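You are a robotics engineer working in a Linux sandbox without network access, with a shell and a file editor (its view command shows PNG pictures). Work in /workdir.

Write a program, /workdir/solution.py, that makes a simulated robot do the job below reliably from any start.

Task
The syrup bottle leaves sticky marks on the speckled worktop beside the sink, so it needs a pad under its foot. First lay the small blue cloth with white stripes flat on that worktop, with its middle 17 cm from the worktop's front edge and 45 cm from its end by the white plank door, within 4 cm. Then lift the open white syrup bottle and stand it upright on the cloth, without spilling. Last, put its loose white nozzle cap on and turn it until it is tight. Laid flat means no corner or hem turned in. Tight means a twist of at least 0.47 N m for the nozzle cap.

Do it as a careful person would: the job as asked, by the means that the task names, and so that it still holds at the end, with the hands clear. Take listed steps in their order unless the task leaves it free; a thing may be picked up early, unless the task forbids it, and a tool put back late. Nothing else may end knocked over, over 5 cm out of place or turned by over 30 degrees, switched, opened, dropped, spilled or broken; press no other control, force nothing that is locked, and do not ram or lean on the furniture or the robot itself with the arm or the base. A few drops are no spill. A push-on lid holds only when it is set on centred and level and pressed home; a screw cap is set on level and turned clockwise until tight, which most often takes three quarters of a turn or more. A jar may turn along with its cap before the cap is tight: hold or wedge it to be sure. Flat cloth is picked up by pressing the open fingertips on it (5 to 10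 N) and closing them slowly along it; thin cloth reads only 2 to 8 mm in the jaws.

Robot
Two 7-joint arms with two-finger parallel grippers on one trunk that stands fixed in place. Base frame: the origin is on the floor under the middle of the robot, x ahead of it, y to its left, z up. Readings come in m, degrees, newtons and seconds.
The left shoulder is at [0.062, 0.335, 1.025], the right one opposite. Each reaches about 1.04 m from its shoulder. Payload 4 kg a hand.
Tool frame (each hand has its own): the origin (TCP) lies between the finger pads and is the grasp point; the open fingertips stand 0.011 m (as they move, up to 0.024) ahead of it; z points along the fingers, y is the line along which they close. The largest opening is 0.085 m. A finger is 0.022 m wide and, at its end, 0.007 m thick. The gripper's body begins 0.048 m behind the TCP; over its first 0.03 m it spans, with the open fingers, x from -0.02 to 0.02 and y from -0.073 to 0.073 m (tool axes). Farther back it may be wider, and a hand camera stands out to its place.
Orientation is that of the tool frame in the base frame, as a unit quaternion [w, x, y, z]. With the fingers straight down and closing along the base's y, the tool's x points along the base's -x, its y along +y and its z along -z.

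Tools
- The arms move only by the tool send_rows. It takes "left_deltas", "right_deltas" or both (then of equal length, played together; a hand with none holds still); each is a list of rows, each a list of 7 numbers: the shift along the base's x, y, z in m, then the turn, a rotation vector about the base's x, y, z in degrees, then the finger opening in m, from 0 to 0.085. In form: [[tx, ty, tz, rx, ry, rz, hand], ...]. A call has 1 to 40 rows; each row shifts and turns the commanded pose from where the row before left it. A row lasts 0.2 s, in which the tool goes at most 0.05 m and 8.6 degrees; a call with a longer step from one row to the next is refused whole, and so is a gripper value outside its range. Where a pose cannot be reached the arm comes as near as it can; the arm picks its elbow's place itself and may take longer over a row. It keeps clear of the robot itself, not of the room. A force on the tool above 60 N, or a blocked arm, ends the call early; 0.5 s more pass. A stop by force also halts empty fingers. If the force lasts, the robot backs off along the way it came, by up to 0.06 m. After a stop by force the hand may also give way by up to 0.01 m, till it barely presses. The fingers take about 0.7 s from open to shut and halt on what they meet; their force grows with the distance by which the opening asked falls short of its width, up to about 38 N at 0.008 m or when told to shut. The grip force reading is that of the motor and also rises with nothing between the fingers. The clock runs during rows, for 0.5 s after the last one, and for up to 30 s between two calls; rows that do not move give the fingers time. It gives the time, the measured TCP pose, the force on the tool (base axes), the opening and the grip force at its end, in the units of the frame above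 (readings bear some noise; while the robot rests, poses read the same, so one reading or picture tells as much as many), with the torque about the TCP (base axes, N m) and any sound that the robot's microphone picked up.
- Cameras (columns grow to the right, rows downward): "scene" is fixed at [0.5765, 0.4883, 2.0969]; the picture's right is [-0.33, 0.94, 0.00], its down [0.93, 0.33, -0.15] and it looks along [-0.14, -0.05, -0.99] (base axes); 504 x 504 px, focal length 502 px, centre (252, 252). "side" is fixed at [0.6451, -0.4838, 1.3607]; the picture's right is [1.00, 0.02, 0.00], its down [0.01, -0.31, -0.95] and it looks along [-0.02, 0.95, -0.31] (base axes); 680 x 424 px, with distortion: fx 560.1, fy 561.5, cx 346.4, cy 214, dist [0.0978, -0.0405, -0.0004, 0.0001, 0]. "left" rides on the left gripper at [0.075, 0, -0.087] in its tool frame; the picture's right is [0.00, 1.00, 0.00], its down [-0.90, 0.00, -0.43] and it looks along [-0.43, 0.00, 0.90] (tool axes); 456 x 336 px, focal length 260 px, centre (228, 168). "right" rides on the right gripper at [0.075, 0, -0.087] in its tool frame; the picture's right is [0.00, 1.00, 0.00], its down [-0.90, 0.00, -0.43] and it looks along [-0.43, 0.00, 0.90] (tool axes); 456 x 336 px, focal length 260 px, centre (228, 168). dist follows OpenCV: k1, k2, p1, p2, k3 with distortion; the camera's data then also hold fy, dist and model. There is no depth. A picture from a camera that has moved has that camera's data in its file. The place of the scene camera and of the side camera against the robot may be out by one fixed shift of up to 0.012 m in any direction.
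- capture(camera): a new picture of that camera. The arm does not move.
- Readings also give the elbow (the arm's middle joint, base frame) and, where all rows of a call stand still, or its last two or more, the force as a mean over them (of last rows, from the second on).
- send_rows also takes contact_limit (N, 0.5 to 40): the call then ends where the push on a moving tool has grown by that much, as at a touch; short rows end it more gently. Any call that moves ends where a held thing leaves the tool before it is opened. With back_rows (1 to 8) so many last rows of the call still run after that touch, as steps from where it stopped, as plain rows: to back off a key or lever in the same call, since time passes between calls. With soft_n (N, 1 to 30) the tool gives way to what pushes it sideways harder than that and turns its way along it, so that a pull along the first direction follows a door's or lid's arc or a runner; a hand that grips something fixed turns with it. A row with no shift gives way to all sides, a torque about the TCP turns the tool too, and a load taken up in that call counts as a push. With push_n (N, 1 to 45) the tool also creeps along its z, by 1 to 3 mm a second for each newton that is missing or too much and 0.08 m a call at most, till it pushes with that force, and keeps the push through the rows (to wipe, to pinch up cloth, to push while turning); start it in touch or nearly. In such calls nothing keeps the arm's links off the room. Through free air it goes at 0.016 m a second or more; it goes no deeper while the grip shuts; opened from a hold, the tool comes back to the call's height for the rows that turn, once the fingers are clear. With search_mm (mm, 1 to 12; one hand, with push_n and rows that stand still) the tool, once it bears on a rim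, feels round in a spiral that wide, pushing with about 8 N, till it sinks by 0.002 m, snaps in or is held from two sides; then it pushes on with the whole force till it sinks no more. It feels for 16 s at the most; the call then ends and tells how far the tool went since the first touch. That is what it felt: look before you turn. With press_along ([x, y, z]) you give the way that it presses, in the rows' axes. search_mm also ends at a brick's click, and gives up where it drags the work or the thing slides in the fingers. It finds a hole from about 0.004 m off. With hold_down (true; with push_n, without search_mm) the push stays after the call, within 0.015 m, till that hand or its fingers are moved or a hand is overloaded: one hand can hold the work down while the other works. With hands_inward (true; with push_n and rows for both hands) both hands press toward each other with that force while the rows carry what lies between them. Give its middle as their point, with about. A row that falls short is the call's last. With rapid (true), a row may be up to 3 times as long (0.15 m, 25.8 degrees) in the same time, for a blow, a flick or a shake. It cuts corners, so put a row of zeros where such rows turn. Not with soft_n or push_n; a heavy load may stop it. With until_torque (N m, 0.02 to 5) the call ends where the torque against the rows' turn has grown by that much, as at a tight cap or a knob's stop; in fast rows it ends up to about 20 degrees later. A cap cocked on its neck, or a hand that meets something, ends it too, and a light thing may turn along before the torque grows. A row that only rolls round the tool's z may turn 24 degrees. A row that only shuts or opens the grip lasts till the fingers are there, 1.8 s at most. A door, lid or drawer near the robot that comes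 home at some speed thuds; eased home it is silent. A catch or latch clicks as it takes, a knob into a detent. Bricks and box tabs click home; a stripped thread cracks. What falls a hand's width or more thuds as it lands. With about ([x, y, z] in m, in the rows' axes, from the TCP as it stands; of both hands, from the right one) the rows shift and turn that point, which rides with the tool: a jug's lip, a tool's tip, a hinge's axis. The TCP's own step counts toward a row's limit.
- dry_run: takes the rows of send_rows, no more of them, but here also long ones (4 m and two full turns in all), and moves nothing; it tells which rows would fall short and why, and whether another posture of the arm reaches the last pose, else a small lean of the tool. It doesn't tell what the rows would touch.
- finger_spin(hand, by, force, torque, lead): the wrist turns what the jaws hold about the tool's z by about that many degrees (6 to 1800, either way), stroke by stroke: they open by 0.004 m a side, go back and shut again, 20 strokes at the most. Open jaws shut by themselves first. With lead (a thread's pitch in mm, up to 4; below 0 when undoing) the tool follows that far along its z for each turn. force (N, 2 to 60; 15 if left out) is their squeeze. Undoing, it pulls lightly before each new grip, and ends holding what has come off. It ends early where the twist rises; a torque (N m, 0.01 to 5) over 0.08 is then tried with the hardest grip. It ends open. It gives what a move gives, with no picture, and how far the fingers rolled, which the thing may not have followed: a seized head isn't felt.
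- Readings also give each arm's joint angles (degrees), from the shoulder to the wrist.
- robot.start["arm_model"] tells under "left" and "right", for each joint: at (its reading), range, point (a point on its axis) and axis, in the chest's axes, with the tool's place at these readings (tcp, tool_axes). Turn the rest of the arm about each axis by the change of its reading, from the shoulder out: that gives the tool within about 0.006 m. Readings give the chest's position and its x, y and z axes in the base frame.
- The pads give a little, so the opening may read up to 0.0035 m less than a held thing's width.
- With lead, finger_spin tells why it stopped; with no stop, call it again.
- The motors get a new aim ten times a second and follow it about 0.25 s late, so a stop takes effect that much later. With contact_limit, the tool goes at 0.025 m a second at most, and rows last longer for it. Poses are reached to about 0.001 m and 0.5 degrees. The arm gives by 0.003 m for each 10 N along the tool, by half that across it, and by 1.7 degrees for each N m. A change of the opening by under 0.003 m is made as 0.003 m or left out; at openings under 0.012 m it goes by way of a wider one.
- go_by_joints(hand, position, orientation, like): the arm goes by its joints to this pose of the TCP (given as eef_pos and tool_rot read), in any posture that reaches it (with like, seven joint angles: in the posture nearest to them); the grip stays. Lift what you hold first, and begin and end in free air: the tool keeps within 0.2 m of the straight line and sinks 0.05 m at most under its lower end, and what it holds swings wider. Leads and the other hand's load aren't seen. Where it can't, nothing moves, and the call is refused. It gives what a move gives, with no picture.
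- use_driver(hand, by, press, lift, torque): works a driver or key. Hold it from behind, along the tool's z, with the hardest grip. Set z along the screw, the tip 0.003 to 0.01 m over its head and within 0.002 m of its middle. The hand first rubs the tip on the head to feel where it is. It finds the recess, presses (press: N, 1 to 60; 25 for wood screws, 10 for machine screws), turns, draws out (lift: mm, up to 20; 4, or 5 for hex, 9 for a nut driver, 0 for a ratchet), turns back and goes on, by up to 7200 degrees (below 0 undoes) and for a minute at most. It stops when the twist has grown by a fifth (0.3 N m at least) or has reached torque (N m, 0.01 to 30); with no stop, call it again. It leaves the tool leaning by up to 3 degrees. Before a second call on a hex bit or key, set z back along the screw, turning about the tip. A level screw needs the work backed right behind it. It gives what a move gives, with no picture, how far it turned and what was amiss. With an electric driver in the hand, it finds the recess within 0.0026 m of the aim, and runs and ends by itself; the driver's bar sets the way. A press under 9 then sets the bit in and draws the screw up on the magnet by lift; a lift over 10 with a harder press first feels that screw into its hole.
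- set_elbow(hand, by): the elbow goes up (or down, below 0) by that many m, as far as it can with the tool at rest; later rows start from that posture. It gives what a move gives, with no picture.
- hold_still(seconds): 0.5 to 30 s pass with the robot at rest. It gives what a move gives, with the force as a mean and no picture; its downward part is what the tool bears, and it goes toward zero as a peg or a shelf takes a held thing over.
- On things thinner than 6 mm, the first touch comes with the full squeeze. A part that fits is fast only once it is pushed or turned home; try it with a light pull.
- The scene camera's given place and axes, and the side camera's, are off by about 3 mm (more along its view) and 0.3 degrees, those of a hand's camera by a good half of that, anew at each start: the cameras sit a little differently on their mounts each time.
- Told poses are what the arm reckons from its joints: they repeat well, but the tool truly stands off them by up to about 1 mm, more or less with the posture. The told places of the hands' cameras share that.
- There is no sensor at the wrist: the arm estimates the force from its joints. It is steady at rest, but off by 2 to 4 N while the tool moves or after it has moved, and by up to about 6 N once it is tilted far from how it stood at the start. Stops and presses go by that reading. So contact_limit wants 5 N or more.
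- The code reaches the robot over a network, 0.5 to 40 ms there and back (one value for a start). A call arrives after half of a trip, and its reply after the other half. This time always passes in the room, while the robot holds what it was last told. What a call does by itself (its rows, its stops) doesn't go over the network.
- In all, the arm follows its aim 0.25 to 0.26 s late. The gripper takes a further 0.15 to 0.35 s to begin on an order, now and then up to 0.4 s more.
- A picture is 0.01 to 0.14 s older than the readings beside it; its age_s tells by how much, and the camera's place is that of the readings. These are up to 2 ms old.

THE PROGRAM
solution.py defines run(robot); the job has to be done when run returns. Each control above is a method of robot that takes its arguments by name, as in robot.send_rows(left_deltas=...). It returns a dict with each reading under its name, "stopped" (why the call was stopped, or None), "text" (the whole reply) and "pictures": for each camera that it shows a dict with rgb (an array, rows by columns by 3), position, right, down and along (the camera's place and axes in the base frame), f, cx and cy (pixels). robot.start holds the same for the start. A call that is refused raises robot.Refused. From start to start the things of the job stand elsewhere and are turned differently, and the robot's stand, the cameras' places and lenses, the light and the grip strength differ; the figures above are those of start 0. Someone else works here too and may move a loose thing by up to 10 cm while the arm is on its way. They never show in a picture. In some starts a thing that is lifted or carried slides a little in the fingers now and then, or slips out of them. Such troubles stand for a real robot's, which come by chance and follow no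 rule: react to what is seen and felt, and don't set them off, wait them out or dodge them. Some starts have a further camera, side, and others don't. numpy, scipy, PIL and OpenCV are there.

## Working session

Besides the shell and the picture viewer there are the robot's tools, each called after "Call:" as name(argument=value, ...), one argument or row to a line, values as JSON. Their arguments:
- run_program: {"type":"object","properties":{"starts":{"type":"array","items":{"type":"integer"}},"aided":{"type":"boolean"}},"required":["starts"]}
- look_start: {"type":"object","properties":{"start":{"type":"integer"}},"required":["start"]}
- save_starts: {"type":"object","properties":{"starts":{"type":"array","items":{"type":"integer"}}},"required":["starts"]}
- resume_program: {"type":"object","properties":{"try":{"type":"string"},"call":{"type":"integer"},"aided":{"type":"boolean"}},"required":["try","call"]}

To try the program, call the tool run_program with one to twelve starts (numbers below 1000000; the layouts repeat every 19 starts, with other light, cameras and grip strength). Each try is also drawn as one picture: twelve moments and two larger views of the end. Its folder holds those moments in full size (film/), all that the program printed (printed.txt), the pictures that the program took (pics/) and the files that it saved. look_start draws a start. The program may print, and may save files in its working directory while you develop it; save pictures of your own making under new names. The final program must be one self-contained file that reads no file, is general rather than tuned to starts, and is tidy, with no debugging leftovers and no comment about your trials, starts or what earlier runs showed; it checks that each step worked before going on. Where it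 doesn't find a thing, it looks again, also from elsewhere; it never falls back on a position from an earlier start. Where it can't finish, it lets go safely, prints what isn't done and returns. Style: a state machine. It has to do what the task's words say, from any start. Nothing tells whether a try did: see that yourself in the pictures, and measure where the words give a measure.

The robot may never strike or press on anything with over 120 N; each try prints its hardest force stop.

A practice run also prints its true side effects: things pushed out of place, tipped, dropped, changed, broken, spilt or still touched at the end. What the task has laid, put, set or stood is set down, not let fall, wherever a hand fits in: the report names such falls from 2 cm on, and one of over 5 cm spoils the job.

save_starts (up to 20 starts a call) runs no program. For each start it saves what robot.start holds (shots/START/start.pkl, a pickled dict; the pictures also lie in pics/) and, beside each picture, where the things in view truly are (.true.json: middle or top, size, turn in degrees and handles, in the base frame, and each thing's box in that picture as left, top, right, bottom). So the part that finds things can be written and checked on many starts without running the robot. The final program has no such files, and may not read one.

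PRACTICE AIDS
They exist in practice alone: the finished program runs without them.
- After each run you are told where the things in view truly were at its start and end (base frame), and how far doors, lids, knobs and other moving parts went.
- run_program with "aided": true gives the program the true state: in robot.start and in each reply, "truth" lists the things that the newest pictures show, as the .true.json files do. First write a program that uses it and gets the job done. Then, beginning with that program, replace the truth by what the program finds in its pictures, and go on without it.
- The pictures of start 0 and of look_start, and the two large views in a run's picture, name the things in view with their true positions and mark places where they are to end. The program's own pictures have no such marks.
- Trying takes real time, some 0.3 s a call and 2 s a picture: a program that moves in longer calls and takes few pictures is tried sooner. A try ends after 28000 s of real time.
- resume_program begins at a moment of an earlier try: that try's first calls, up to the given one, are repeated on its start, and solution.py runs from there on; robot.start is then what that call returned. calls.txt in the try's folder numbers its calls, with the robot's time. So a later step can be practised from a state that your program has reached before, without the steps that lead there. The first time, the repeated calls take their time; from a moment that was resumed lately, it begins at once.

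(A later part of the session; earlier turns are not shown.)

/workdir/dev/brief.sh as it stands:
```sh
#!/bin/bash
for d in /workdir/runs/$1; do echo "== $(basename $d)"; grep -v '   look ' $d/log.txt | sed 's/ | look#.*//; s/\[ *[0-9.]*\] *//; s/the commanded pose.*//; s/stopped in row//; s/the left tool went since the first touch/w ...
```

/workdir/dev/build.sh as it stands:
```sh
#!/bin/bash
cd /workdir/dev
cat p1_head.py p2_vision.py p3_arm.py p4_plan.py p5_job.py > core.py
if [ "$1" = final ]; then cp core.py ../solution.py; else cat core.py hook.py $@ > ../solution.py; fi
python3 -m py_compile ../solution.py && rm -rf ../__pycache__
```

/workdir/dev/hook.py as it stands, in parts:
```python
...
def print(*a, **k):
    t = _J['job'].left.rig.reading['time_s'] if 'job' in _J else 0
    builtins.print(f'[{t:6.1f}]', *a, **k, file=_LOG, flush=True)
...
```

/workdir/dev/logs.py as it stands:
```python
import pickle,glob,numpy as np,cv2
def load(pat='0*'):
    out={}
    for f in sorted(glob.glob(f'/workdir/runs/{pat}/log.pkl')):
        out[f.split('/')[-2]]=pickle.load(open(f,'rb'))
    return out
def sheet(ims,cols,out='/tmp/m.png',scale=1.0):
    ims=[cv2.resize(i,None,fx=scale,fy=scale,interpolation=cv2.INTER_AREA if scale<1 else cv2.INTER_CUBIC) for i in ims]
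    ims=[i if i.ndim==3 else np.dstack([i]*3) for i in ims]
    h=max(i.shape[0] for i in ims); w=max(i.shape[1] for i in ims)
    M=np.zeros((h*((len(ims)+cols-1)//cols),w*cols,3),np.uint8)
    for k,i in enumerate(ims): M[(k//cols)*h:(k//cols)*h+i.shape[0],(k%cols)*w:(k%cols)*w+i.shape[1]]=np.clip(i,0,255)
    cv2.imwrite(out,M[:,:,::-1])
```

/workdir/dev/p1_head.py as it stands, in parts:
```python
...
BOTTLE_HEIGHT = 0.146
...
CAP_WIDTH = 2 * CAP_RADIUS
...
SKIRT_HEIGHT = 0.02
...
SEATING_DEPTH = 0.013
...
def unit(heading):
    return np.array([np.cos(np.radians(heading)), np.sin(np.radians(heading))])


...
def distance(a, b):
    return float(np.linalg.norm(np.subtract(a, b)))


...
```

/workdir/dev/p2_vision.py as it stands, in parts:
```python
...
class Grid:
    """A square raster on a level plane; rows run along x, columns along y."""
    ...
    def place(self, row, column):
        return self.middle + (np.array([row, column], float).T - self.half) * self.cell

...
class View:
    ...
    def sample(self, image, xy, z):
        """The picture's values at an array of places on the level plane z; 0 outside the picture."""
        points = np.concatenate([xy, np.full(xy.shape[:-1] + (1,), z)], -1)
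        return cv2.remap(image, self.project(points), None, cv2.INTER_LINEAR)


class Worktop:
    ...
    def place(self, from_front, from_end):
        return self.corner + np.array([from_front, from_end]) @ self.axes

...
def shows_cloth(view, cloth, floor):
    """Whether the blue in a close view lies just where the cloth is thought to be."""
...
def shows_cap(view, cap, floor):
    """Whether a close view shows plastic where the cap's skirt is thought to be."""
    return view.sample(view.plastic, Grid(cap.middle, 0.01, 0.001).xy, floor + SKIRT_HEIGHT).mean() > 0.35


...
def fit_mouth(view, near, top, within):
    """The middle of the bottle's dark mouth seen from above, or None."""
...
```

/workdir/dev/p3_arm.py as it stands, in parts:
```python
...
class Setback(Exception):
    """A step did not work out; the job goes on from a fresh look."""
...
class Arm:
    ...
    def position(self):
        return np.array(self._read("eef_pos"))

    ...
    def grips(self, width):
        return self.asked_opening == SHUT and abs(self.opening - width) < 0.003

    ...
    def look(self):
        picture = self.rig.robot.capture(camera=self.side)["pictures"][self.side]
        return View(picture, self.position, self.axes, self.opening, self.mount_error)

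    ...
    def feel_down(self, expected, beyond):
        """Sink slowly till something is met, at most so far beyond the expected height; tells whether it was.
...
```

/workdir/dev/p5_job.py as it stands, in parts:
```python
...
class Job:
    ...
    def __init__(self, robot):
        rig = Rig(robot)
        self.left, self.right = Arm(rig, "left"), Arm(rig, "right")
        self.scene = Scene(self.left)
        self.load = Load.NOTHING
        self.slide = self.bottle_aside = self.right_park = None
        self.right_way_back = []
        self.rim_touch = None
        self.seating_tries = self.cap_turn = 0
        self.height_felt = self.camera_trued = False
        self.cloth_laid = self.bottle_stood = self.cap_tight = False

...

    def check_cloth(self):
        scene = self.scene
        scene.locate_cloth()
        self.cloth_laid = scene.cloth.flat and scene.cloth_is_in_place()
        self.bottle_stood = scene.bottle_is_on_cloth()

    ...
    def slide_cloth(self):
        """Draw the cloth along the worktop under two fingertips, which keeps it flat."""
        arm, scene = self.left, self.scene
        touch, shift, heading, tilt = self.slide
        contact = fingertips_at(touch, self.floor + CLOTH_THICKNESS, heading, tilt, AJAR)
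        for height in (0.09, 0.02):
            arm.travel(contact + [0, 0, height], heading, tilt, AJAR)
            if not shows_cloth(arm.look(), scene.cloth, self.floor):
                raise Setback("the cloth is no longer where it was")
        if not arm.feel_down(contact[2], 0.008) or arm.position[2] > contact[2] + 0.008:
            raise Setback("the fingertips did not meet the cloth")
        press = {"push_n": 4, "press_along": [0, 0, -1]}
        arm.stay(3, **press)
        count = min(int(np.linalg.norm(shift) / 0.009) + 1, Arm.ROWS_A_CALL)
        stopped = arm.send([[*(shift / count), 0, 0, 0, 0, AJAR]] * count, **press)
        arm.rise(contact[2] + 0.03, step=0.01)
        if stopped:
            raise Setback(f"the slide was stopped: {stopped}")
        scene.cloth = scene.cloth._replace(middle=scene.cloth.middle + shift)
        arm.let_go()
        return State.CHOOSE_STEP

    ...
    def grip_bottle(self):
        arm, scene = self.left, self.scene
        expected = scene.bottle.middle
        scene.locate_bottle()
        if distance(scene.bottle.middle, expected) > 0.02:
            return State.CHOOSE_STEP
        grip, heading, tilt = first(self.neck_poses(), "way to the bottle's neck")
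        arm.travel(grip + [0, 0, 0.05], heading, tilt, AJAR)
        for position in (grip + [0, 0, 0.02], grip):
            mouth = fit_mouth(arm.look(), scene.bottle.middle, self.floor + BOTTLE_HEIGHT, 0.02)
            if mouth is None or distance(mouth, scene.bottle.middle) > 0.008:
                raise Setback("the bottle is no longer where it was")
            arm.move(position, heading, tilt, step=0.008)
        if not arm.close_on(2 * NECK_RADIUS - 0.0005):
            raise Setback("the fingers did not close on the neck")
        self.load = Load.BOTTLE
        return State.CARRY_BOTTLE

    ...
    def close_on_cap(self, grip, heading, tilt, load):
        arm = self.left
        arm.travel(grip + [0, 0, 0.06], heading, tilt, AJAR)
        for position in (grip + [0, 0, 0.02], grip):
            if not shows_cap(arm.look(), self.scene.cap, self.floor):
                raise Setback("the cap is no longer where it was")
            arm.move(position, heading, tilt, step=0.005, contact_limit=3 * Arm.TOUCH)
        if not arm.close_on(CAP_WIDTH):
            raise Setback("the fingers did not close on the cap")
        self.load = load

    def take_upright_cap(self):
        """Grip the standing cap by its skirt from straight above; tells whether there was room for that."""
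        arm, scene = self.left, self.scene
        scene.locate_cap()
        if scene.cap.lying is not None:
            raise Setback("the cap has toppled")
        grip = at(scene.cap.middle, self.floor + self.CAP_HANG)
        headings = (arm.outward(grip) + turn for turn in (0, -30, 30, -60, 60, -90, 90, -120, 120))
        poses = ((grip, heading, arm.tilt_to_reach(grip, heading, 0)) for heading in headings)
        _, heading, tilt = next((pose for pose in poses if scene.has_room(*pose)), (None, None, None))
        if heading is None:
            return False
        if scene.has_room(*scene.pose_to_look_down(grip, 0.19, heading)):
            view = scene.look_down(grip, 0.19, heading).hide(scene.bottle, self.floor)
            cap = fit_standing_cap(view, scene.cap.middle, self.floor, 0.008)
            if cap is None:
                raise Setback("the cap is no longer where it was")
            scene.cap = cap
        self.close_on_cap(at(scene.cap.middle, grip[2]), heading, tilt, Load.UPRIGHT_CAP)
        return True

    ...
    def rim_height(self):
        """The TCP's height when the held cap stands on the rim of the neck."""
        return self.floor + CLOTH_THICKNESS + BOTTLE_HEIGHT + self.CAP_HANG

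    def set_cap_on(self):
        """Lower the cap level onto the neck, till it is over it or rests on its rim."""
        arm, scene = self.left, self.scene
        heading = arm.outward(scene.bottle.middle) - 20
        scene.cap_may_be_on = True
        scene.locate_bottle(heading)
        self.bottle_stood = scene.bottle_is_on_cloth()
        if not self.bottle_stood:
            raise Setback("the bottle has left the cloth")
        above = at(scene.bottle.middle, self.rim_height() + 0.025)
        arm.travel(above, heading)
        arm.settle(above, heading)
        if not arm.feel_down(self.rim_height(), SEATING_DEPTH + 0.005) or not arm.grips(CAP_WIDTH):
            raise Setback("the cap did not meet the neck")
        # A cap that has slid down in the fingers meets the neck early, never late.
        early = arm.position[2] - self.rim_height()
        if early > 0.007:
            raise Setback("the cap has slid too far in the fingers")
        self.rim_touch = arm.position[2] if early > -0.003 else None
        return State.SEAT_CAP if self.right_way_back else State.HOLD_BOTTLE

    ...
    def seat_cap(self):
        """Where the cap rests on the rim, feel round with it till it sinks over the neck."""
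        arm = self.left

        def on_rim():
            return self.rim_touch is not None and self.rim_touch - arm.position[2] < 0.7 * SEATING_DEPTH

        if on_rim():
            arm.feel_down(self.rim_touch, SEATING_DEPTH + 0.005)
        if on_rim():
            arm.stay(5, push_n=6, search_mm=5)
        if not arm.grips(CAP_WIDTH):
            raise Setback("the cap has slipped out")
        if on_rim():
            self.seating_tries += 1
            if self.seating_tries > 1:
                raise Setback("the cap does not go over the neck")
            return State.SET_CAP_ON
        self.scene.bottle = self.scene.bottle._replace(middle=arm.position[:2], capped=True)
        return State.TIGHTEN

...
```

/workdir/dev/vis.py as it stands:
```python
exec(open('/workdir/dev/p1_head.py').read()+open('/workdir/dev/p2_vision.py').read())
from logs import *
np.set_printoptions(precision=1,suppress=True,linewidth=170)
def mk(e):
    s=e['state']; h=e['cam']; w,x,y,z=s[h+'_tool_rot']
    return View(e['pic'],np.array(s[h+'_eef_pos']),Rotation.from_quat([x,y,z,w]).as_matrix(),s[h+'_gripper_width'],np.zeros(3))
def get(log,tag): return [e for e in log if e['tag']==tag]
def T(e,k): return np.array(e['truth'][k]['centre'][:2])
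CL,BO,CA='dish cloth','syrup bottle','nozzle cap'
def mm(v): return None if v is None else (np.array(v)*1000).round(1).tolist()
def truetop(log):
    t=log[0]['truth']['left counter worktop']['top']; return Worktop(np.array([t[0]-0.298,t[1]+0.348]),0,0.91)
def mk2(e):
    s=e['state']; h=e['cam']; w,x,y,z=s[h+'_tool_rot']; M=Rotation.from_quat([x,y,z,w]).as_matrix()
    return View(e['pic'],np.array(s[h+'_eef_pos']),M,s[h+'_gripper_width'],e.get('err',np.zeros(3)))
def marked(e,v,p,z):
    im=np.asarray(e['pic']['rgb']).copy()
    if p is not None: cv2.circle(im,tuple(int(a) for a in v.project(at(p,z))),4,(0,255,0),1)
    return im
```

```bash
cd /workdir/dev && cat > t10.py <<'EOF'
from vis import *
L=load('01[0-9]*')
ims=[]
def meas(v,c):
    g=Grid(c,0.03,0.001); r=np.linalg.norm(g.xy-g.middle,axis=-1)
    p=v.sample(v.plastic,g.xy,0.93); cl=v.sample(v.clear,g.xy,0.93)
    return [round(float(p[m].sum()/max(cl[m].sum(),1)),2) for m in (r<0.01,r<0.017,(r>0.011)&(r<0.017),(r>0.02)&(r<0.03))]
for k,l in L.items():
    seen=set()
    for i,e in enumerate(l):
        s=e['state']
        if e['cam']!='left' or CA not in e['truth'] or e['tag']!='grip_cap': continue
        c=np.array(e['truth'][CA]['centre']); h=s['left_eef_pos'][2]-0.91
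        if h<0.125 and c[2]<0.945 and distance(c[:2],s['left_eef_pos'][:2])<0.01 and s['left_gripper_width']>0.05 and round(h,2) not in seen:
            seen.add(round(h,2))
            v=mk2(e)
            print(k,i,round(h,3),meas(v,c[:2]),'off2cm',[meas(v,c[:2]+0.02*unit(a))[2] for a in (0,90,180,270)],'off4',[meas(v,c[:2]+0.04*unit(a))[2] for a in (0,90,180,270)])
EOF
python3 t10.py | tail -70
```

```text
016_start104 18 0.087 [0.19, 0.41, 0.56, 0.03] off2cm [0.11, 0.12, 0.18, 0.19] off4 [0.0, 0.0, 0.04, 0.01]
016_start107 24 0.085 [0.42, 0.52, 0.61, 0.05] off2cm [0.12, 0.16, 0.22, 0.19] off4 [0.0, 0.0, 0.06, 0.0]
016_start107 25 0.046 [0.26, 0.43, 0.57, 0.04] off2cm [0.12, 0.15, 0.22, 0.23] off4 [0.0, 0.0, 0.06, 0.0]
016_start107 43 0.045 [0.26, 0.41, 0.53, 0.04] off2cm [0.09, 0.13, 0.21, 0.21] off4 [0.0, 0.0, 0.07, 0.0]
016_start108 18 0.086 [0.37, 0.54, 0.68, 0.05] off2cm [0.14, 0.18, 0.21, 0.21] off4 [0.0, 0.0, 0.06, 0.0]
016_start108 19 0.046 [0.27, 0.42, 0.54, 0.04] off2cm [0.09, 0.1, 0.23, 0.25] off4 [0.0, 0.0, 0.08, 0.0]
016_start108 27 0.085 [0.27, 0.49, 0.66, 0.04] off2cm [0.11, 0.13, 0.21, 0.19] off4 [0.0, 0.0, 0.07, 0.0]
```

```bash
cd /workdir/dev && python3 - <<'EOF'
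import re
def sub(f,a,b):
    s=open(f).read(); assert s.count(a)==1,(f,a,s.count(a)); open(f,'w').write(s.replace(a,b))
sub('p2_vision.py','''    return view.sample(view.plastic, Grid(cap.middle, 0.01, 0.001).xy, floor + SKIRT_HEIGHT).mean() > 0.35
''','''    return view.sample(view.plastic, Grid(cap.middle, 0.015, 0.001).xy, floor + SKIRT_HEIGHT).mean() > 0.27


def shows_mouth(view, bottle, floor):
    """Whether a close view shows the bottle's mouth where it is thought to be."""
    mouth = fit_mouth(view, bottle.middle, floor + BOTTLE_HEIGHT, 0.02)
    return mouth is not None and distance(mouth, bottle.middle) < 0.008
''')
sub('p5_job.py','''        self.rim_touch = None
''','''        self.rim_touch = self.doubted_place = None
''')
sub('p5_job.py','''    def check_cloth(self):
''','''    def make_sure(self, shown, thing):
        """Break off where a close view misses a thing, unless a fresh look has since found it in that same place."""
        if not shown and (self.doubted_place is None or distance(thing.middle, self.doubted_place) > 0.004):
            self.doubted_place = thing.middle
            raise Setback(f"the {type(thing).__name__.lower()} is no longer where it was")

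    def check_cloth(self):
''')
sub('p5_job.py','''            if not shows_cloth(arm.look(), scene.cloth, self.floor):
                raise Setback("the cloth is no longer where it was")
''','''            self.make_sure(shows_cloth(arm.look(), scene.cloth, self.floor), scene.cloth)
''')
sub('p5_job.py','''            mouth = fit_mouth(arm.look(), scene.bottle.middle, self.floor + BOTTLE_HEIGHT, 0.02)
            if mouth is None or distance(mouth, scene.bottle.middle) > 0.008:
                raise Setback("the bottle is no longer where it was")
''','''            self.make_sure(shows_mouth(arm.look(), scene.bottle, self.floor), scene.bottle)
''')
sub('p5_job.py','''            if not shows_cap(arm.look(), self.scene.cap, self.floor):
                raise Setback("the cap is no longer where it was")
''','''            self.make_sure(shows_cap(arm.look(), self.scene.cap, self.floor), self.scene.cap)
''')
sub('p5_job.py','''            if cap is None:
                raise Setback("the cap is no longer where it was")
            scene.cap = cap
''','''            self.make_sure(cap is not None, scene.cap)
            scene.cap = cap or scene.cap
''')
sub('p5_job.py','''        if not arm.feel_down(self.rim_height(), SEATING_DEPTH + 0.005) or not arm.grips(CAP_WIDTH):
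            raise Setback("the cap did not meet the neck")
        # A cap that has slid down in the fingers meets the neck early, never late.
        early = arm.position[2] - self.rim_height()
        if early > 0.007:
            raise Setback("the cap has slid too far in the fingers")
        self.rim_touch = arm.position[2] if early > -0.003 else None
''','''        if not arm.feel_down(self.rim_height(), 2 * SEATING_DEPTH) or not arm.grips(CAP_WIDTH):
            raise Setback("the cap did not meet the neck")
        sunk = self.rim_height() - arm.position[2]
        if sunk < -0.007:
            raise Setback("the cap has slid too far down in the fingers")
        # A cap that has slid up in the fingers meets the rim late, so only a deep touch counts as seated.
        self.rim_touch = arm.position[2] if sunk < 0.8 * SEATING_DEPTH else None
''')
sub('p5_job.py','''            arm.feel_down(self.rim_touch, SEATING_DEPTH + 0.005)
''','''            arm.feel_down(self.rim_touch, 2 * SEATING_DEPTH)
''')
EOF
grep -h "touch True" ../runs/01[1-6]*/log.txt | awk '{print $NF}' | sort -n | tr '\n' ' '; ./build.sh; ls ../runs | tail -3
```

```text
-16.3 -12.7 -2.9 -0.2 -0.0 0.2 0.3 0.3 5.1 18.9 20.0 20.7 016_start104
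016_start107
016_start108
```

Call:
run_program(
  starts=[104,108,112,113,114,115,116,117,118,119],
  aided=true,
)

```text
start 104: the program ran to its end; ended at 199 s after 111 calls; force stops 0; side effects: none; picture: runs/017_start104/film.png
truly, at the start (base frame, m): dish cloth middle [0.753, 0.397, 0.911], its own corners [[0.691, 0.465, 0.913], [0.688, 0.34, 0.912], [0.813, 0.332, 0.911], [0.815, 0.457, 0.912]], 100% lying open; left counter worktop top [0.688, 0.518, 0.91], turned -90.0 degrees; syrup bottle middle [0.632, 0.525, 0.983], turned 4.0 degrees; nozzle cap middle [0.53, 0.26, 0.94], turned 90.0 degrees
truly, at the end (base frame, m): dish cloth middle [0.546, 0.421, 0.911], its own corners [[0.483, 0.488, 0.913], [0.481, 0.363, 0.912], [0.606, 0.355, 0.911], [0.608, 0.481, 0.912]], 100% lying open; left counter worktop top [0.688, 0.518, 0.91], turned -90.0 degrees; syrup bottle middle [0.548, 0.417, 0.984], turned 56.0 degrees; nozzle cap middle [0.548, 0.417, 1.07], turned 95.0 degrees; sponge middle [0.47, -0.49, 0.926]
truly, parts that move: second light switch rocker turns from -7 (shut) to 7 (open) degrees: 7 at the start, 7 to 7 on the way, 7 at the end

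start 108: the program ran to its end; ended at 209 s after 120 calls; force stops 0; side effects: none; picture: runs/017_start108/film.png
truly, at the start (base frame, m): dish cloth middle [0.704, 0.397, 0.911], its own corners [[0.641, 0.465, 0.913], [0.639, 0.34, 0.912], [0.763, 0.331, 0.911], [0.766, 0.457, 0.912]], 100% lying open; left counter worktop top [0.638, 0.518, 0.91], turned -90.0 degrees; syrup bottle middle [0.481, 0.534, 0.983], turned -43.0 degrees; nozzle cap middle [0.48, 0.26, 0.94], turned 90.0 degrees
truly, at the end (base frame, m): dish cloth middle [0.497, 0.421, 0.911], its own corners [[0.435, 0.489, 0.913], [0.432, 0.364, 0.912], [0.557, 0.355, 0.911], [0.559, 0.481, 0.912]], 100% lying open; left counter worktop top [0.638, 0.518, 0.91], turned -90.0 degrees; syrup bottle middle [0.496, 0.421, 0.984], turned -126.0 degrees; nozzle cap middle [0.496, 0.421, 1.07], turned 92.0 degrees; tap spout middle [0.8, -0.129, 1.182], turned to 0.0 degrees (shut 0.0, open 60.0); sponge middle [0.42, -0.49, 0.926]
truly, parts that move: tap spout turns from 0 (shut) to 60 (open) degrees: 0 at the start, 0 to 0 on the way, 0 at the end; second light switch rocker turns from -7 (shut) to 7 (open) degrees: 7 at the start, 7 to 7 on the way, 7 at the end; light switch rocker turns from -7 (shut) to 7 (open) degrees: 7 at the start, 7 to 7 on the way, 7 at the end

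start 112: the program ran to its end; ended at 200 s after 111 calls; force stops 0; side effects: none; picture: runs/017_start112/film.png
truly, at the start (base frame, m): dish cloth middle [0.703, 0.347, 0.911], its own corners [[0.641, 0.415, 0.913], [0.639, 0.29, 0.912], [0.763, 0.282, 0.911], [0.765, 0.407, 0.912]], 100% lying open; left counter worktop top [0.638, 0.468, 0.91], turned -90.0 degrees; syrup bottle middle [0.644, 0.506, 0.983], turned -43.0 degrees; nozzle cap middle [0.48, 0.21, 0.94], turned 90.0 degrees; tap spout middle [0.8, -0.179, 1.182], turned to 0.0 degrees (shut 0.0, open 60.0); second light switch rocker middle [0.333, 0.935, 1.243], turned to 7.0 degrees (shut -7.0, open 7.0); light switch rocker middle [0.306, 0.935, 1.243], turned to 7.0 degrees (shut -7.0, open 7.0)
truly, at the end (base frame, m): dish cloth middle [0.497, 0.374, 0.911], its own corners [[0.435, 0.441, 0.913], [0.432, 0.316, 0.912], [0.557, 0.308, 0.911], [0.559, 0.433, 0.912]], 100% lying open; left counter worktop top [0.638, 0.468, 0.91], turned -90.0 degrees; syrup bottle middle [0.499, 0.371, 0.984], turned -123.0 degrees; nozzle cap middle [0.499, 0.371, 1.07], turned 95.0 degrees; tap spout middle [0.8, -0.179, 1.182], turned to 0.0 degrees (shut 0.0, open 60.0)
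truly, parts that move: tap spout turns from 0 (shut) to 60 (open) degrees: 0 at the start, 0 to 0 on the way, 0 at the end; second light switch rocker turns from -7 (shut) to 7 (open) degrees: 7 at the start, 7 to 7 on the way, 7 at the end; light switch rocker turns from -7 (shut) to 7 (open) degrees: 7 at the start, 7 to 7 on the way, 7 at the end

start 113: the program ran to its end; ended at 251 s after 157 calls; force stops 0; side effects: none; picture: runs/017_start113/film.png
truly, at the start (base frame, m): dish cloth middle [0.753, 0.447, 0.911], its own corners [[0.691, 0.515, 0.913], [0.688, 0.39, 0.912], [0.813, 0.382, 0.911], [0.815, 0.507, 0.912]], 100% lying open; left counter worktop top [0.688, 0.568, 0.91], turned -90.0 degrees; syrup bottle middle [0.587, 0.564, 0.983], turned -25.0 degrees; nozzle cap middle [0.53, 0.31, 0.94], turned 90.0 degrees; tap spout middle [0.85, -0.079, 1.182], turned to 0.0 degrees (shut 0.0, open 60.0)
truly, at the end (base frame, m): dish cloth middle [0.547, 0.477, 0.911], its own corners [[0.485, 0.544, 0.913], [0.482, 0.419, 0.912], [0.607, 0.411, 0.911], [0.61, 0.536, 0.912]], 100% lying open; left counter worktop top [0.688, 0.568, 0.91], turned -90.0 degrees; syrup bottle middle [0.549, 0.474, 0.984], turned 55.0 degrees; nozzle cap middle [0.549, 0.474, 1.07], turned 97.0 degrees; sponge middle [0.47, -0.44, 0.926]
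truly, parts that move: tap spout turns from 0 (shut) to 60 (open) degrees: 0 at the start, 0 to 0 on the way, 0 at the end; second light switch rocker turns from -7 (shut) to 7 (open) degrees: 7 at the start, 7 to 7 on the way, 7 at the end; light switch rocker turns from -7 (shut) to 7 (open) degrees: 7 at the start, 7 to 7 on the way, 7 at the end

start 114: the program crashed; ended at 28 s after 34 calls; force stops 0; side effects: none; picture: runs/017_start114/film.png
truly, at the start (base frame, m): dish cloth middle [0.754, 0.447, 0.911], its own corners [[0.691, 0.515, 0.913], [0.689, 0.39, 0.912], [0.813, 0.381, 0.911], [0.816, 0.507, 0.912]], 100% lying open; left counter worktop top [0.688, 0.568, 0.91], turned -90.0 degrees; syrup bottle middle [0.631, 0.625, 0.983], turned -29.0 degrees; nozzle cap middle [0.53, 0.31, 0.94], turned 90.0 degrees
truly, at the end (base frame, m): dish cloth middle [0.754, 0.447, 0.911], its own corners [[0.691, 0.515, 0.913], [0.689, 0.39, 0.912], [0.813, 0.381, 0.911], [0.816, 0.507, 0.912]], 100% lying open; left counter worktop top [0.688, 0.568, 0.91], turned -90.0 degrees; syrup bottle middle [0.631, 0.625, 0.983], turned -29.0 degrees; nozzle cap middle [0.53, 0.31, 0.94], turned 90.0 degrees; sponge middle [0.47, -0.44, 0.926]
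Traceback (most recent call last):
  File "solution.py", line 1450, in run
    try: job.run(); print('goal', job.scene.goal, 'err', job.left.mount_error)
                                  ^^^^^^^^^^^^^^
  File "solution.py", line 693, in goal
    return self.worktop.place(PAD_FROM_FRONT, PAD_FROM_END)
           ^^^^^^^^^^^^^^^^^^
AttributeError: 'NoneType' object has no attribute 'place'

start 115: the program ran to its end; ended at 198 s after 110 calls; force stops 0; side effects: none; picture: runs/017_start115/film.png
truly, at the start (base frame, m): dish cloth middle [0.654, 0.397, 0.911], its own corners [[0.591, 0.465, 0.913], [0.589, 0.34, 0.912], [0.713, 0.331, 0.911], [0.716, 0.457, 0.912]], 100% lying open; left counter worktop top [0.588, 0.518, 0.91], turned -90.0 degrees; syrup bottle middle [0.455, 0.571, 0.983], turned -73.0 degrees; nozzle cap middle [0.43, 0.26, 0.94], turned 90.0 degrees; tap spout middle [0.75, -0.129, 1.182], turned to 0.0 degrees (shut 0.0, open 60.0)
truly, at the end (base frame, m): dish cloth middle [0.446, 0.423, 0.911], its own corners [[0.383, 0.49, 0.913], [0.381, 0.365, 0.912], [0.506, 0.357, 0.911], [0.507, 0.483, 0.912]], 100% lying open; left counter worktop top [0.588, 0.518, 0.91], turned -90.0 degrees; syrup bottle middle [0.447, 0.422, 0.984], turned -119.0 degrees; nozzle cap middle [0.447, 0.422, 1.07], turned 95.0 degrees; tap spout middle [0.75, -0.129, 1.182], turned to 0.0 degrees (shut 0.0, open 60.0); sponge middle [0.37, -0.49, 0.926]
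truly, parts that move: tap spout turns from 0 (shut) to 60 (open) degrees: 0 at the start, 0 to 0 on the way, 0 at the end; second light switch rocker turns from -7 (shut) to 7 (open) degrees: 7 at the start, 7 to 7 on the way, 7 at the end; light switch rocker turns from -7 (shut) to 7 (open) degrees: 7 at the start, 7 to 7 on the way, 7 at the end

start 116: the program ran to its end; ended at 225 s after 135 calls; force stops 0; side effects: none; picture: runs/017_start116/film.png
truly, at the start (base frame, m): dish cloth middle [0.703, 0.447, 0.911], its own corners [[0.641, 0.515, 0.913], [0.638, 0.39, 0.912], [0.763, 0.382, 0.911], [0.765, 0.507, 0.912]], 100% lying open; left counter worktop top [0.638, 0.568, 0.91], turned -90.0 degrees; syrup bottle middle [0.636, 0.721, 0.983], turned 110.0 degrees; nozzle cap middle [0.48, 0.31, 0.94], turned 90.0 degrees; tap spout middle [0.8, -0.079, 1.182], turned to 0.0 degrees (shut 0.0, open 60.0)
truly, at the end (base frame, m): dish cloth middle [0.496, 0.469, 0.911], its own corners [[0.434, 0.536, 0.913], [0.431, 0.411, 0.912], [0.556, 0.403, 0.911], [0.558, 0.528, 0.912]], 100% lying open; left counter worktop top [0.638, 0.568, 0.91], turned -90.0 degrees; syrup bottle middle [0.496, 0.467, 0.984], turned 58.0 degrees; nozzle cap middle [0.496, 0.468, 1.07], turned 93.0 degrees; sponge middle [0.42, -0.44, 0.926]; tap spout middle [0.8, -0.079, 1.182], turned to 0.0 degrees (shut 0.0, open 60.0)
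truly, parts that move: tap spout turns from 0 (shut) to 60 (open) degrees: 0 at the start, 0 to 0 on the way, 0 at the end; second light switch rocker turns from -7 (shut) to 7 (open) degrees: 7 at the start, 7 to 7 on the way, 7 at the end; fridge switch rocker turns from -7 (shut) to 7 (open) degrees: 7 at the start, 7 to 7 on the way, 7 at the end

start 117: the program ran to its end; ended at 197 s after 110 calls; force stops 0; side effects: none; picture: runs/017_start117/film.png
truly, at the start (base frame, m): dish cloth middle [0.753, 0.447, 0.911], its own corners [[0.691, 0.515, 0.913], [0.688, 0.39, 0.912], [0.813, 0.382, 0.911], [0.815, 0.507, 0.912]], 100% lying open; left counter worktop top [0.688, 0.568, 0.91], turned -90.0 degrees; syrup bottle middle [0.592, 0.733, 0.983], turned -74.0 degrees; nozzle cap middle [0.53, 0.31, 0.94], turned 90.0 degrees; tap spout middle [0.85, -0.079, 1.182], turned to 0.0 degrees (shut 0.0, open 60.0)
truly, at the end (base frame, m): dish cloth middle [0.547, 0.472, 0.911], its own corners [[0.485, 0.54, 0.913], [0.482, 0.415, 0.912], [0.606, 0.406, 0.911], [0.609, 0.532, 0.912]], 100% lying open; left counter worktop top [0.688, 0.568, 0.91], turned -90.0 degrees; syrup bottle middle [0.546, 0.473, 0.984], turned -131.0 degrees; nozzle cap middle [0.546, 0.473, 1.07], turned 87.0 degrees; sponge middle [0.47, -0.44, 0.926]
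truly, parts that move: tap spout turns from 0 (shut) to 60 (open) degrees: 0 at the start, 0 to 0 on the way, 0 at the end; second light switch rocker turns from -7 (shut) to 7 (open) degrees: 7 at the start, 7 to 7 on the way, 7 at the end; light switch rocker turns from -7 (shut) to 7 (open) degrees: 7 at the start, 7 to 7 on the way, 7 at the end

start 118: the program ran to its end; ended at 222 s after 133 calls; force stops 0; side effects: none; picture: runs/017_start118/film.png
truly, at the start (base frame, m): dish cloth middle [0.703, 0.397, 0.911], its own corners [[0.641, 0.465, 0.913], [0.638, 0.34, 0.912], [0.763, 0.332, 0.911], [0.765, 0.457, 0.912]], 100% lying open; left counter worktop top [0.638, 0.518, 0.91], turned -90.0 degrees; syrup bottle middle [0.486, 0.618, 0.983], turned 134.0 degrees; nozzle cap middle [0.48, 0.26, 0.94], turned 90.0 degrees; tap spout middle [0.8, -0.129, 1.182], turned to 0.0 degrees (shut 0.0, open 60.0)
truly, at the end (base frame, m): dish cloth middle [0.499, 0.422, 0.911], its own corners [[0.437, 0.49, 0.913], [0.434, 0.365, 0.912], [0.559, 0.356, 0.911], [0.562, 0.481, 0.912]], 100% lying open; left counter worktop top [0.638, 0.518, 0.91], turned -90.0 degrees; syrup bottle middle [0.501, 0.418, 0.984], turned 52.0 degrees; nozzle cap middle [0.501, 0.418, 1.07], turned 92.0 degrees; sponge middle [0.42, -0.49, 0.926]
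truly, parts that move: tap spout turns from 0 (shut) to 60 (open) degrees: 0 at the start, 0 to 0 on the way, 0 at the end

start 119: the program ran to its end; ended at 76 s after 62 calls; force stops 0; side effects: none; picture: runs/017_start119/film.png
truly, at the start (base frame, m): dish cloth middle [0.753, 0.347, 0.911], its own corners [[0.691, 0.415, 0.913], [0.689, 0.29, 0.912], [0.813, 0.282, 0.911], [0.815, 0.407, 0.912]], 100% lying open; left counter worktop top [0.688, 0.468, 0.91], turned -90.0 degrees; syrup bottle middle [0.617, 0.628, 0.983], turned 45.0 degrees; nozzle cap middle [0.53, 0.21, 0.94], turned 90.0 degrees
truly, at the end (base frame, m): dish cloth middle [0.753, 0.347, 0.911], its own corners [[0.691, 0.415, 0.913], [0.689, 0.29, 0.912], [0.813, 0.282, 0.911], [0.815, 0.407, 0.912]], 100% lying open; left counter worktop top [0.688, 0.468, 0.91], turned -90.0 degrees; syrup bottle middle [0.617, 0.628, 0.983], turned 45.0 degrees; fridge switch rocker middle [0.63, 0.935, 1.063], turned to 7.0 degrees (shut -7.0, open 7.0); nozzle cap middle [0.53, 0.21, 0.94], turned 90.0 degrees
truly, parts that move: second light switch rocker turns from -7 (shut) to 7 (open) degrees: 7 at the start, 7 to 7 on the way, 7 at the end; light switch rocker turns from -7 (shut) to 7 (open) degrees: 7 at the start, 7 to 7 on the way, 7 at the end; fridge switch rocker turns from -7 (shut) to 7 (open) degrees: 7 at the start, 7 to 7 on the way, 7 at the end
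```

```bash
cd /workdir/dev && ./brief.sh '017*'; cat ../runs/017_start114/log.txt | cut -c1-200; cat ../runs/017_start119/log.txt | cut -c1-200
```

```text
== 017_start104
MEAS;FIND;FEEL;t 20.1;CH;SLIDE_CLOTH;t -0.0;CH;GRIP_B;CARRY_B;t 0.0;CHECK_B;GRIP_CAP;SET_CAP_ON;t -3.2;HOLD_B;SEAT_CAP;t -0.2; [went: [0.0014, 0.0002, -0.013],  5 (left hand): it sank and bears again, or is held from two sides; ;TIGHTEN; [322.0, 4, rose];twist 0.64 in 8;LET_GO;FINAL_CHECK;The job is done.;goal [0.5467 0.4202] err [0.0006 0.0004 0.    ];
== 017_start108
MEAS;FIND;FEEL;t 20.9;CH;SLIDE_CLOTH;t 0.1;CH;GRIP_B;CARRY_B;t 6.0;CHECK_B;GRIP_CAP;SET_CAP_ON;t -0.8;HOLD_B;SEAT_CAP;t -12.2;TIGHTEN; [332.0, 4, rose];twist 0.55 in 18;LET_GO;FINAL_CHECK;The job is done.;goal [0.497 0.419] err [-0.0004  0.      0.    ];
== 017_start112
MEAS;FIND;FEEL;t 21.7;CH;SLIDE_CLOTH;t 0.8;CH;GRIP_B;CARRY_B;t 1.0;CHECK_B;GRIP_CAP;SET_CAP_ON;t 0.7;HOLD_B;SEAT_CAP;t -12.9;TIGHTEN; [332.0, 4, rose];twist 0.69 in 6;LET_GO;FINAL_CHECK;The job is done.;goal [0.4998 0.3714] err [0.0003 0.0006 0.    ];
== 017_start113
MEAS;FIND;FEEL;t 20.6;CH;CLEAR_B;GRIP_B;CARRY_B;t 0.3;FIND;CH;SLIDE_CLOTH;t 0.1;CH;GRIP_B;CARRY_B;t 0.5;CHECK_B;GRIP_CAP;GRIP_CAP: the cap is no longer where it was;RECOVER;FIND;CH;CHECK_B;GRIP_CAP;SET_CAP_ON;t -12.8;HOLD_B;SEAT_CAP;TIGHTEN; [312.0, 4, rose];twist 0.69 in 6;LET_GO;FINAL_CHECK;The job is done.;goal [0.5469 0.4754] err [-0.0006 -0.0017  0.    ];
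== 017_start114
MEAS; [left hand out of reach, approached as far as the arm can: row 3 (row 3: joint 6, 7 at its end (1 is at the sho];MEAS: the left hand did not get through: out of reach;RECOVER;MEAS; [left hand out of reach, approached as far as the arm can: row 1 (row 1: joint 6, 7 at its end (1 is at the sho];MEAS: the left hand did not get through: out of reach;RECOVER;MEAS; [left hand out of reach, approached as far as the arm can: row 1 (row 1: joint 6, 7 at its end (1 is at the sho];MEAS: the left hand did not get through: out of reach;RECOVER;MEAS; [left hand out of reach, approached as far as the arm can: row 1 (row 1: joint 6, 7 at its end (1 is at the sho];MEAS: the left hand did not get through: out of reach;RECOVER;MEAS; [left hand out of reach, approached as far as the arm can: row 1 (row 1: joint 6, 7 at its end (1 is at the sho];MEAS: the left hand did not get through: out of reach;RECOVER;MEAS; [left hand out of reach, approached as far as the arm can: row 1 (row 1: joint 6, 7 at its end (1 is at the sho];MEAS: the left hand did not get through: out of reach;RECOVER;MEAS; [left hand out of reach, approached as far as the arm can: row 1 (row 1: joint 6, 7 at its end (1 is at the sho];MEAS: the left hand did not get through: out of reach;RECOVER;MEAS; [left hand out of reach, approached as far as the arm can: row 1 (row 1: joint 6, 7 at its end (1 is at the sho];MEAS: the left hand did not get through: out of reach;RECOVER;MEAS; [left hand out of reach, approached as far as the arm can: row 1 (row 1: joint 6, 7 at its end (1 is at the sho];MEAS: the left hand did not get through: out of reach;RECOVER;MEAS; [left hand out of reach, approached as far as the arm can: row 1 (row 1: joint 6, 7 at its end (1 is at the sho];MEAS: the left hand did not get through: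 out of reach;RECOVER;MEAS; [left hand out of reach, approached as far as the arm can: row 1 (row 1: joint 6, 7 at its end (1 is at the sho];MEAS: the left hand did not get through: out of reach;RECOVER;MEAS; [left hand out of reach, approached as far as the arm can: row 1 (row 1: joint 6, 7 at its end (1 is at the sho];MEAS: the left hand did not get through: out of reach;RECOVER;MEAS; [left hand out of reach, approached as far as the arm can: row 1 (row 1: joint 6, 7 at its end (1 is at the sho];MEAS: the left hand did not get through: out of reach;RECOVER;MEAS; [left hand out of reach, approached as far as the arm can: row 1 (row 1: joint 6, 7 at its end (1 is at the sho];MEAS: the left hand did not get through: out of reach;RECOVER;MEAS; [left hand out of reach, approached as far as the arm can: row 1 (row 1: joint 6, 7 at its end (1 is at the sho];MEAS: the left hand did not get through: out of reach;RECOVER;MEAS; [left hand out of reach, approached as far as the arm can: row 1 (row 1: joint 6, 7 at its end (1 is at the sho];MEAS: the left hand did not get through: out of reach;RECOVER;Giving up: MEAS keeps coming round;Not done: laying the cloth, standing the bottle on it, tightening the cap;Traceback (most recent call last):;  File "solution.py", line 1450, in run;    try: job.run(); print(goal, job.scene.goal, err, job.left.mount_error);                                  ^^^^^^^^^^^^^^;  File "solution.py", line 693, in goal;    return self.worktop.place(PAD_FROM_FRONT, PAD_FROM_END);           ^^^^^^^^^^^^^^^^^^;AttributeError: NoneType object has no attribute place;;
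== 017_start115
MEAS;FIND;FEEL;t 19.9;CH;SLIDE_CLOTH;t 0.5;CH;GRIP_B;CARRY_B;t 0.1;CHECK_B;GRIP_CAP;SET_CAP_ON;t -0.7;HOLD_B;SEAT_CAP;t -12.3;TIGHTEN; [333.0, 5, rose];twist 0.73 in 6;LET_GO;FINAL_CHECK;The job is done.;goal [0.447 0.423] err [ 0.001 -0.     0.   ];
== 017_start116
MEAS;FIND;FEEL;t 21.6;CH;SLIDE_CLOTH;t 0.4;CH;GRIP_B;CARRY_B; [ 9 (left hand): the held thing left the tool; ;CARRY_B: the left hand did not get through:  9 (left hand): the held thing left the tool; ;RECOVER;FIND;CH;GRIP_B;CARRY_B;t 1.2;CHECK_B;GRIP_CAP;SET_CAP_ON;t -12.2;HOLD_B;SEAT_CAP;TIGHTEN; [322.0, 4, rose];twist 0.72 in 8;LET_GO;FINAL_CHECK;The job is done.;goal [0.497 0.469] err [ 0.0002 -0.001   0.    ];
== 017_start117
MEAS;FIND;FEEL;t 20.8;CH;SLIDE_CLOTH;t 0.3;CH;GRIP_B;CARRY_B;t -0.0;CHECK_B;GRIP_CAP;SET_CAP_ON;t -13.0;HOLD_B;SEAT_CAP;TIGHTEN; [322.0, 4, rose];twist 0.66 in 10;LET_GO;FINAL_CHECK;The job is done.;goal [0.549 0.473] err [-0.0013  0.0005  0.    ];
== 017_start118
MEAS;FIND;FEEL;t 21.6;CH;SLIDE_CLOTH;t -0.1;CH;GRIP_B;CARRY_B; [ 15 (left hand): the held thing left the tool; ;CARRY_B: the left hand did not get through:  15 (left hand): the held thing left the tool; ;RECOVER;FIND;CH;GRIP_B;CARRY_B;t 0.1;CHECK_B;GRIP_CAP;SET_CAP_ON;t -12.3;HOLD_B;SEAT_CAP;TIGHTEN; [322.0, 4, rose];twist 0.79 in 7;LET_GO;FINAL_CHECK;The job is done.;goal [0.501 0.421] err [ 0.0005 -0.0021  0.    ];
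== 017_start119
MEAS;FIND;Giving up: the cap is not to be seen;Not done: laying the cloth, standing the bottle on it, tightening the cap;goal [0.549 0.367] err [0. 0. 0.];
[   0.0] MEASURE_WORKTOP | look# 0 cloth None bottle None cap None floor None w 0.0852
[   3.6]    ! send_rows ['left hand out of reach, approached as far as the arm can: row 3 (row 3: joint 6, 7 at its end (1 is at the sho']
[   3.6] MEASURE_WORKTOP: the left hand did not get through: out of reach
[   3.6] RECOVER | look# 0 cloth None bottle None cap None floor None w 0.0852
[   3.6] MEASURE_WORKTOP | look# 0 cloth None bottle None cap None floor None w 0.0852
[   5.8]    ! send_rows ['left hand out of reach, approached as far as the arm can: row 1 (row 1: joint 6, 7 at its end (1 is at the sho']
[   5.8] MEASURE_WORKTOP: the left hand did not get through: out of reach
[   5.8] RECOVER | look# 0 cloth None bottle None cap None floor None w 0.0852
[   5.8] MEASURE_WORKTOP | look# 0 cloth None bottle None cap None floor None w 0.0852
[   7.3]    ! send_rows ['left hand out of reach, approached as far as the arm can: row 1 (row 1: joint 6, 7 at its end (1 is at the sho']
[   7.3] MEASURE_WORKTOP: the left hand did not get through: out of reach
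[   7.3] RECOVER | look# 0 cloth None bottle None cap None floor None w 0.0852
[   7.3] MEASURE_WORKTOP | look# 0 cloth None bottle None cap None floor None w 0.0852
[   8.7]    ! send_rows ['left hand out of reach, approached as far as the arm can: row 1 (row 1: joint 6, 7 at its end (1 is at the sho']
[   8.7] MEASURE_WORKTOP: the left hand did not get through: out of reach
[   8.7] RECOVER | look# 0 cloth None bottle None cap None floor None w 0.0852
[   8.7] MEASURE_WORKTOP | look# 0 cloth None bottle None cap None floor None w 0.0852
[  10.2]    ! send_rows ['left hand out of reach, approached as far as the arm can: row 1 (row 1: joint 6, 7 at its end (1 is at the sho']
[  10.2] MEASURE_WORKTOP: the left hand did not get through: out of reach
[  10.2] RECOVER | look# 0 cloth None bottle None cap None floor None w 0.0852
[  10.2] MEASURE_WORKTOP | look# 0 cloth None bottle None cap None floor None w 0.0852
[  11.6]    ! send_rows ['left hand out of reach, approached as far as the arm can: row 1 (row 1: joint 6, 7 at its end (1 is at the sho']
[  11.6] MEASURE_WORKTOP: the left hand did not get through: out of reach
[  11.6] RECOVER | look# 0 cloth None bottle None cap None floor None w 0.0852
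[  11.6] MEASURE_WORKTOP | look# 0 cloth None bottle None cap None floor None w 0.0852
[  13.1]    ! send_rows ['left hand out of reach, approached as far as the arm can: row 1 (row 1: joint 6, 7 at its end (1 is at the sho']
[  13.1] MEASURE_WORKTOP: the left hand did not get through: out of reach
[  13.1] RECOVER | look# 0 cloth None bottle None cap None floor None w 0.0852
[  13.1] MEASURE_WORKTOP | look# 0 cloth None bottle None cap None floor None w 0.0852
[  14.5]    ! send_rows ['left hand out of reach, approached as far as the arm can: row 1 (row 1: joint 6, 7 at its end (1 is at the sho']
[  14.5] MEASURE_WORKTOP: the left hand did not get through: out of reach
[  14.5] RECOVER | look# 0 cloth None bottle None cap None floor None w 0.0852
[  14.5] MEASURE_WORKTOP | look# 0 cloth None bottle None cap None floor None w 0.0852
[  16.0]    ! send_rows ['left hand out of reach, approached as far as the arm can: row 1 (row 1: joint 6, 7 at its end (1 is at the sho']
[  16.0] MEASURE_WORKTOP: the left hand did not get through: out of reach
[  16.0] RECOVER | look# 0 cloth None bottle None cap None floor None w 0.0852
[  16.0] MEASURE_WORKTOP | look# 0 cloth None bottle None cap None floor None w 0.0852
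[  17.4]    ! send_rows ['left hand out of reach, approached as far as the arm can: row 1 (row 1: joint 6, 7 at its end (1 is at the sho']
[  17.4] MEASURE_WORKTOP: the left hand did not get through: out of reach
[  17.4] RECOVER | look# 0 cloth None bottle None cap None floor None w 0.0852
[  17.4] MEASURE_WORKTOP | look# 0 cloth None bottle None cap None floor None w 0.0852
[  18.9]    ! send_rows ['left hand out of reach, approached as far as the arm can: row 1 (row 1: joint 6, 7 at its end (1 is at the sho']
[  18.9] MEASURE_WORKTOP: the left hand did not get through: out of reach
[  18.9] RECOVER | look# 0 cloth None bottle None cap None floor None w 0.0852
[  18.9] MEASURE_WORKTOP | look# 0 cloth None bottle None cap None floor None w 0.0852
[  20.3]    ! send_rows ['left hand out of reach, approached as far as the arm can: row 1 (row 1: joint 6, 7 at its end (1 is at the sho']
[  20.3] MEASURE_WORKTOP: the left hand did not get through: out of reach
[  20.3] RECOVER | look# 0 cloth None bottle None cap None floor None w 0.0852
[  20.3] MEASURE_WORKTOP | look# 0 cloth None bottle None cap None floor None w 0.0852
[  22.6]    ! send_rows ['left hand out of reach, approached as far as the arm can: row 1 (row 1: joint 6, 7 at its end (1 is at the sho']
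[  22.6] MEASURE_WORKTOP: the left hand did not get through: out of reach
[  22.6] RECOVER | look# 0 cloth None bottle None cap None floor None w 0.0852
[  22.6] MEASURE_WORKTOP | look# 0 cloth None bottle None cap None floor None w 0.0852
[  24.1]    ! send_rows ['left hand out of reach, approached as far as the arm can: row 1 (row 1: joint 6, 7 at its end (1 is at the sho']
[  24.1] MEASURE_WORKTOP: the left hand did not get through: out of reach
[  24.1] RECOVER | look# 0 cloth None bottle None cap None floor None w 0.0852
[  24.1] MEASURE_WORKTOP | look# 0 cloth None bottle None cap None floor None w 0.0852
[  26.4]    ! send_rows ['left hand out of reach, approached as far as the arm can: row 1 (row 1: joint 6, 7 at its end (1 is at the sho']
[  26.4] MEASURE_WORKTOP: the left hand did not get through: out of reach
[  26.4] RECOVER | look# 0 cloth None bottle None cap None floor None w 0.0852
[  26.4] MEASURE_WORKTOP | look# 0 cloth None bottle None cap None floor None w 0.0852
[  27.8]    ! send_rows ['left hand out of reach, approached as far as the arm can: row 1 (row 1: joint 6, 7 at its end (1 is at the sho']
[  27.8] MEASURE_WORKTOP: the left hand did not get through: out of reach
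[  27.8] RECOVER | look# 0 cloth None bottle None cap None floor None w 0.0852
[  27.8] Giving up: MEASURE_WORKTOP keeps coming round
[  27.8] Not done: laying the cloth, standing the bottle on it, tightening the cap
[  27.8] Traceback (most recent call last):
  File "solution.py", line 1450, in run
    try: job.run(); print('goal', job.scene.goal, 'err', job.left.mount_error)
                                  ^^^^^^^^^^^^^^
  File "solution.py", line 693, in goal
    return self.worktop.place(PAD_FROM_FRONT, PAD_FROM_END)
           ^^^^^^^^^^^^^^^^^^
AttributeError: 'NoneType' object has no attribute 'place'

[   0.0] MEASURE_WORKTOP | look# 0 cloth None bottle None cap None floor None w 0.0851
[   6.2]    look 0 {'cloth': ([0.753, 0.347, 0.911], None, None), 'bottle': ([0.617, 0.628, 0.983], 45.0, 0), 'cap': ([0.53, 0.21, 0.94], 90.0, 0)}
[  10.0]    look 1 {'cloth': ([0.753, 0.347, 0.911], None, None), 'bottle': ([0.617, 0.628, 0.983], 45.0, 0), 'cap': ([0.53, 0.21, 0.94], 90.0, 0)}
[  11.5]    look 2 {'cloth': ([0.753, 0.347, 0.911], None, None), 'bottle': ([0.617, 0.628, 0.983], 45.0, 0), 'cap': ([0.53, 0.21, 0.94], 90.0, 0)}
[  11.5] FIND_THINGS | look# 3 cloth None bottle None cap None floor 0.917 w 0.0851
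[  15.6]    look 3 {'cloth': ([0.753, 0.347, 0.911], None, None), 'bottle': ([0.617, 0.628, 0.983], 45.0, 0), 'cap': ([0.53, 0.21, 0.94], 90.0, 0)}
[  16.4]    look 4 {'cloth': ([0.753, 0.347, 0.911], None, None), 'bottle': ([0.617, 0.628, 0.983], 45.0, 0), 'cap': ([0.53, 0.21, 0.94], 90.0, 0)}
[  21.3]    look 5 {'cloth': ([0.753, 0.347, 0.911], None, None), 'bottle': ([0.617, 0.628, 0.983], 45.0, 0), 'cap': ([0.53, 0.21, 0.94], 90.0, 0)}
[  26.3]    look 6 {'cloth': ([0.753, 0.347, 0.911], None, None), 'bottle': ([0.617, 0.628, 0.983], 45.0, 0), 'cap': ([0.53, 0.21, 0.94], 90.0, 0)}
[  31.4]    look 7 {'cloth': ([0.753, 0.347, 0.911], None, None), 'bottle': ([0.617, 0.628, 0.983], 45.0, 0), 'cap': ([0.53, 0.21, 0.94], 90.0, 0)}
[  35.8]    look 8 {'cloth': ([0.753, 0.347, 0.911], None, None), 'bottle': ([0.617, 0.628, 0.983], 45.0, 0), 'cap': ([0.53, 0.21, 0.94], 90.0, 0)}
[  39.5]    look 9 {'cloth': ([0.753, 0.347, 0.911], None, None), 'bottle': ([0.617, 0.628, 0.983], 45.0, 0), 'cap': ([0.53, 0.21, 0.94], 90.0, 0)}
[  40.9]    look 10 {'cloth': ([0.753, 0.347, 0.911], None, None), 'bottle': ([0.617, 0.628, 0.983], 45.0, 0), 'cap': ([0.53, 0.21, 0.94], 90.0, 0)}
[  44.0]    look 11 {'cloth': ([0.753, 0.347, 0.911], None, None), 'bottle': ([0.617, 0.628, 0.983], 45.0, 0), 'cap': ([0.53, 0.21, 0.94], 90.0, 0)}
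[  48.4]    look 12 {'cloth': ([0.753, 0.347, 0.911], None, None), 'bottle': ([0.617, 0.628, 0.983], 45.0, 0), 'cap': ([0.53, 0.21, 0.94], 90.0, 0)}
[  53.1]    look 13 {'cloth': ([0.753, 0.347, 0.911], None, None), 'bottle': ([0.617, 0.628, 0.983], 45.0, 0), 'cap': ([0.53, 0.21, 0.94], 90.0, 0)}
[  56.7]    look 14 {'cloth': ([0.753, 0.347, 0.911], None, None), 'bottle': ([0.617, 0.628, 0.983], 45.0, 0), 'cap': ([0.53, 0.21, 0.94], 90.0, 0)}
[  60.3]    look 15 {'cloth': ([0.753, 0.347, 0.911], None, None), 'bottle': ([0.617, 0.628, 0.983], 45.0, 0), 'cap': ([0.53, 0.21, 0.94], 90.0, 0)}
[  62.8]    look 16 {'cloth': ([0.753, 0.347, 0.911], None, None), 'bottle': ([0.617, 0.628, 0.983], 45.0, 0), 'cap': ([0.53, 0.21, 0.94], 90.0, 0)}
[  65.1]    look 17 {'cloth': ([0.753, 0.347, 0.911], None, None), 'bottle': ([0.617, 0.628, 0.983], 45.0, 0), 'cap': ([0.53, 0.21, 0.94], 90.0, 0)}
[  67.2]    look 18 {'cloth': ([0.753, 0.347, 0.911], None, None), 'bottle': ([0.617, 0.628, 0.983], 45.0, 0), 'cap': ([0.53, 0.21, 0.94], 90.0, 0)}
[  72.1]    look 19 {'cloth': ([0.753, 0.347, 0.911], None, None), 'bottle': ([0.617, 0.628, 0.983], 45.0, 0), 'cap': ([0.53, 0.21, 0.94], 90.0, 0)}
[  75.7]    look 20 {'cloth': ([0.753, 0.347, 0.911], None, None), 'bottle': ([0.617, 0.628, 0.983], 45.0, 0), 'cap': ([0.53, 0.21, 0.94], 90.0, 0)}
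[  75.7] Giving up: the cap is not to be seen
[  75.7] Not done: laying the cloth, standing the bottle on it, tightening the cap
[  75.7] goal [0.549 0.367] err [0. 0. 0.]
```

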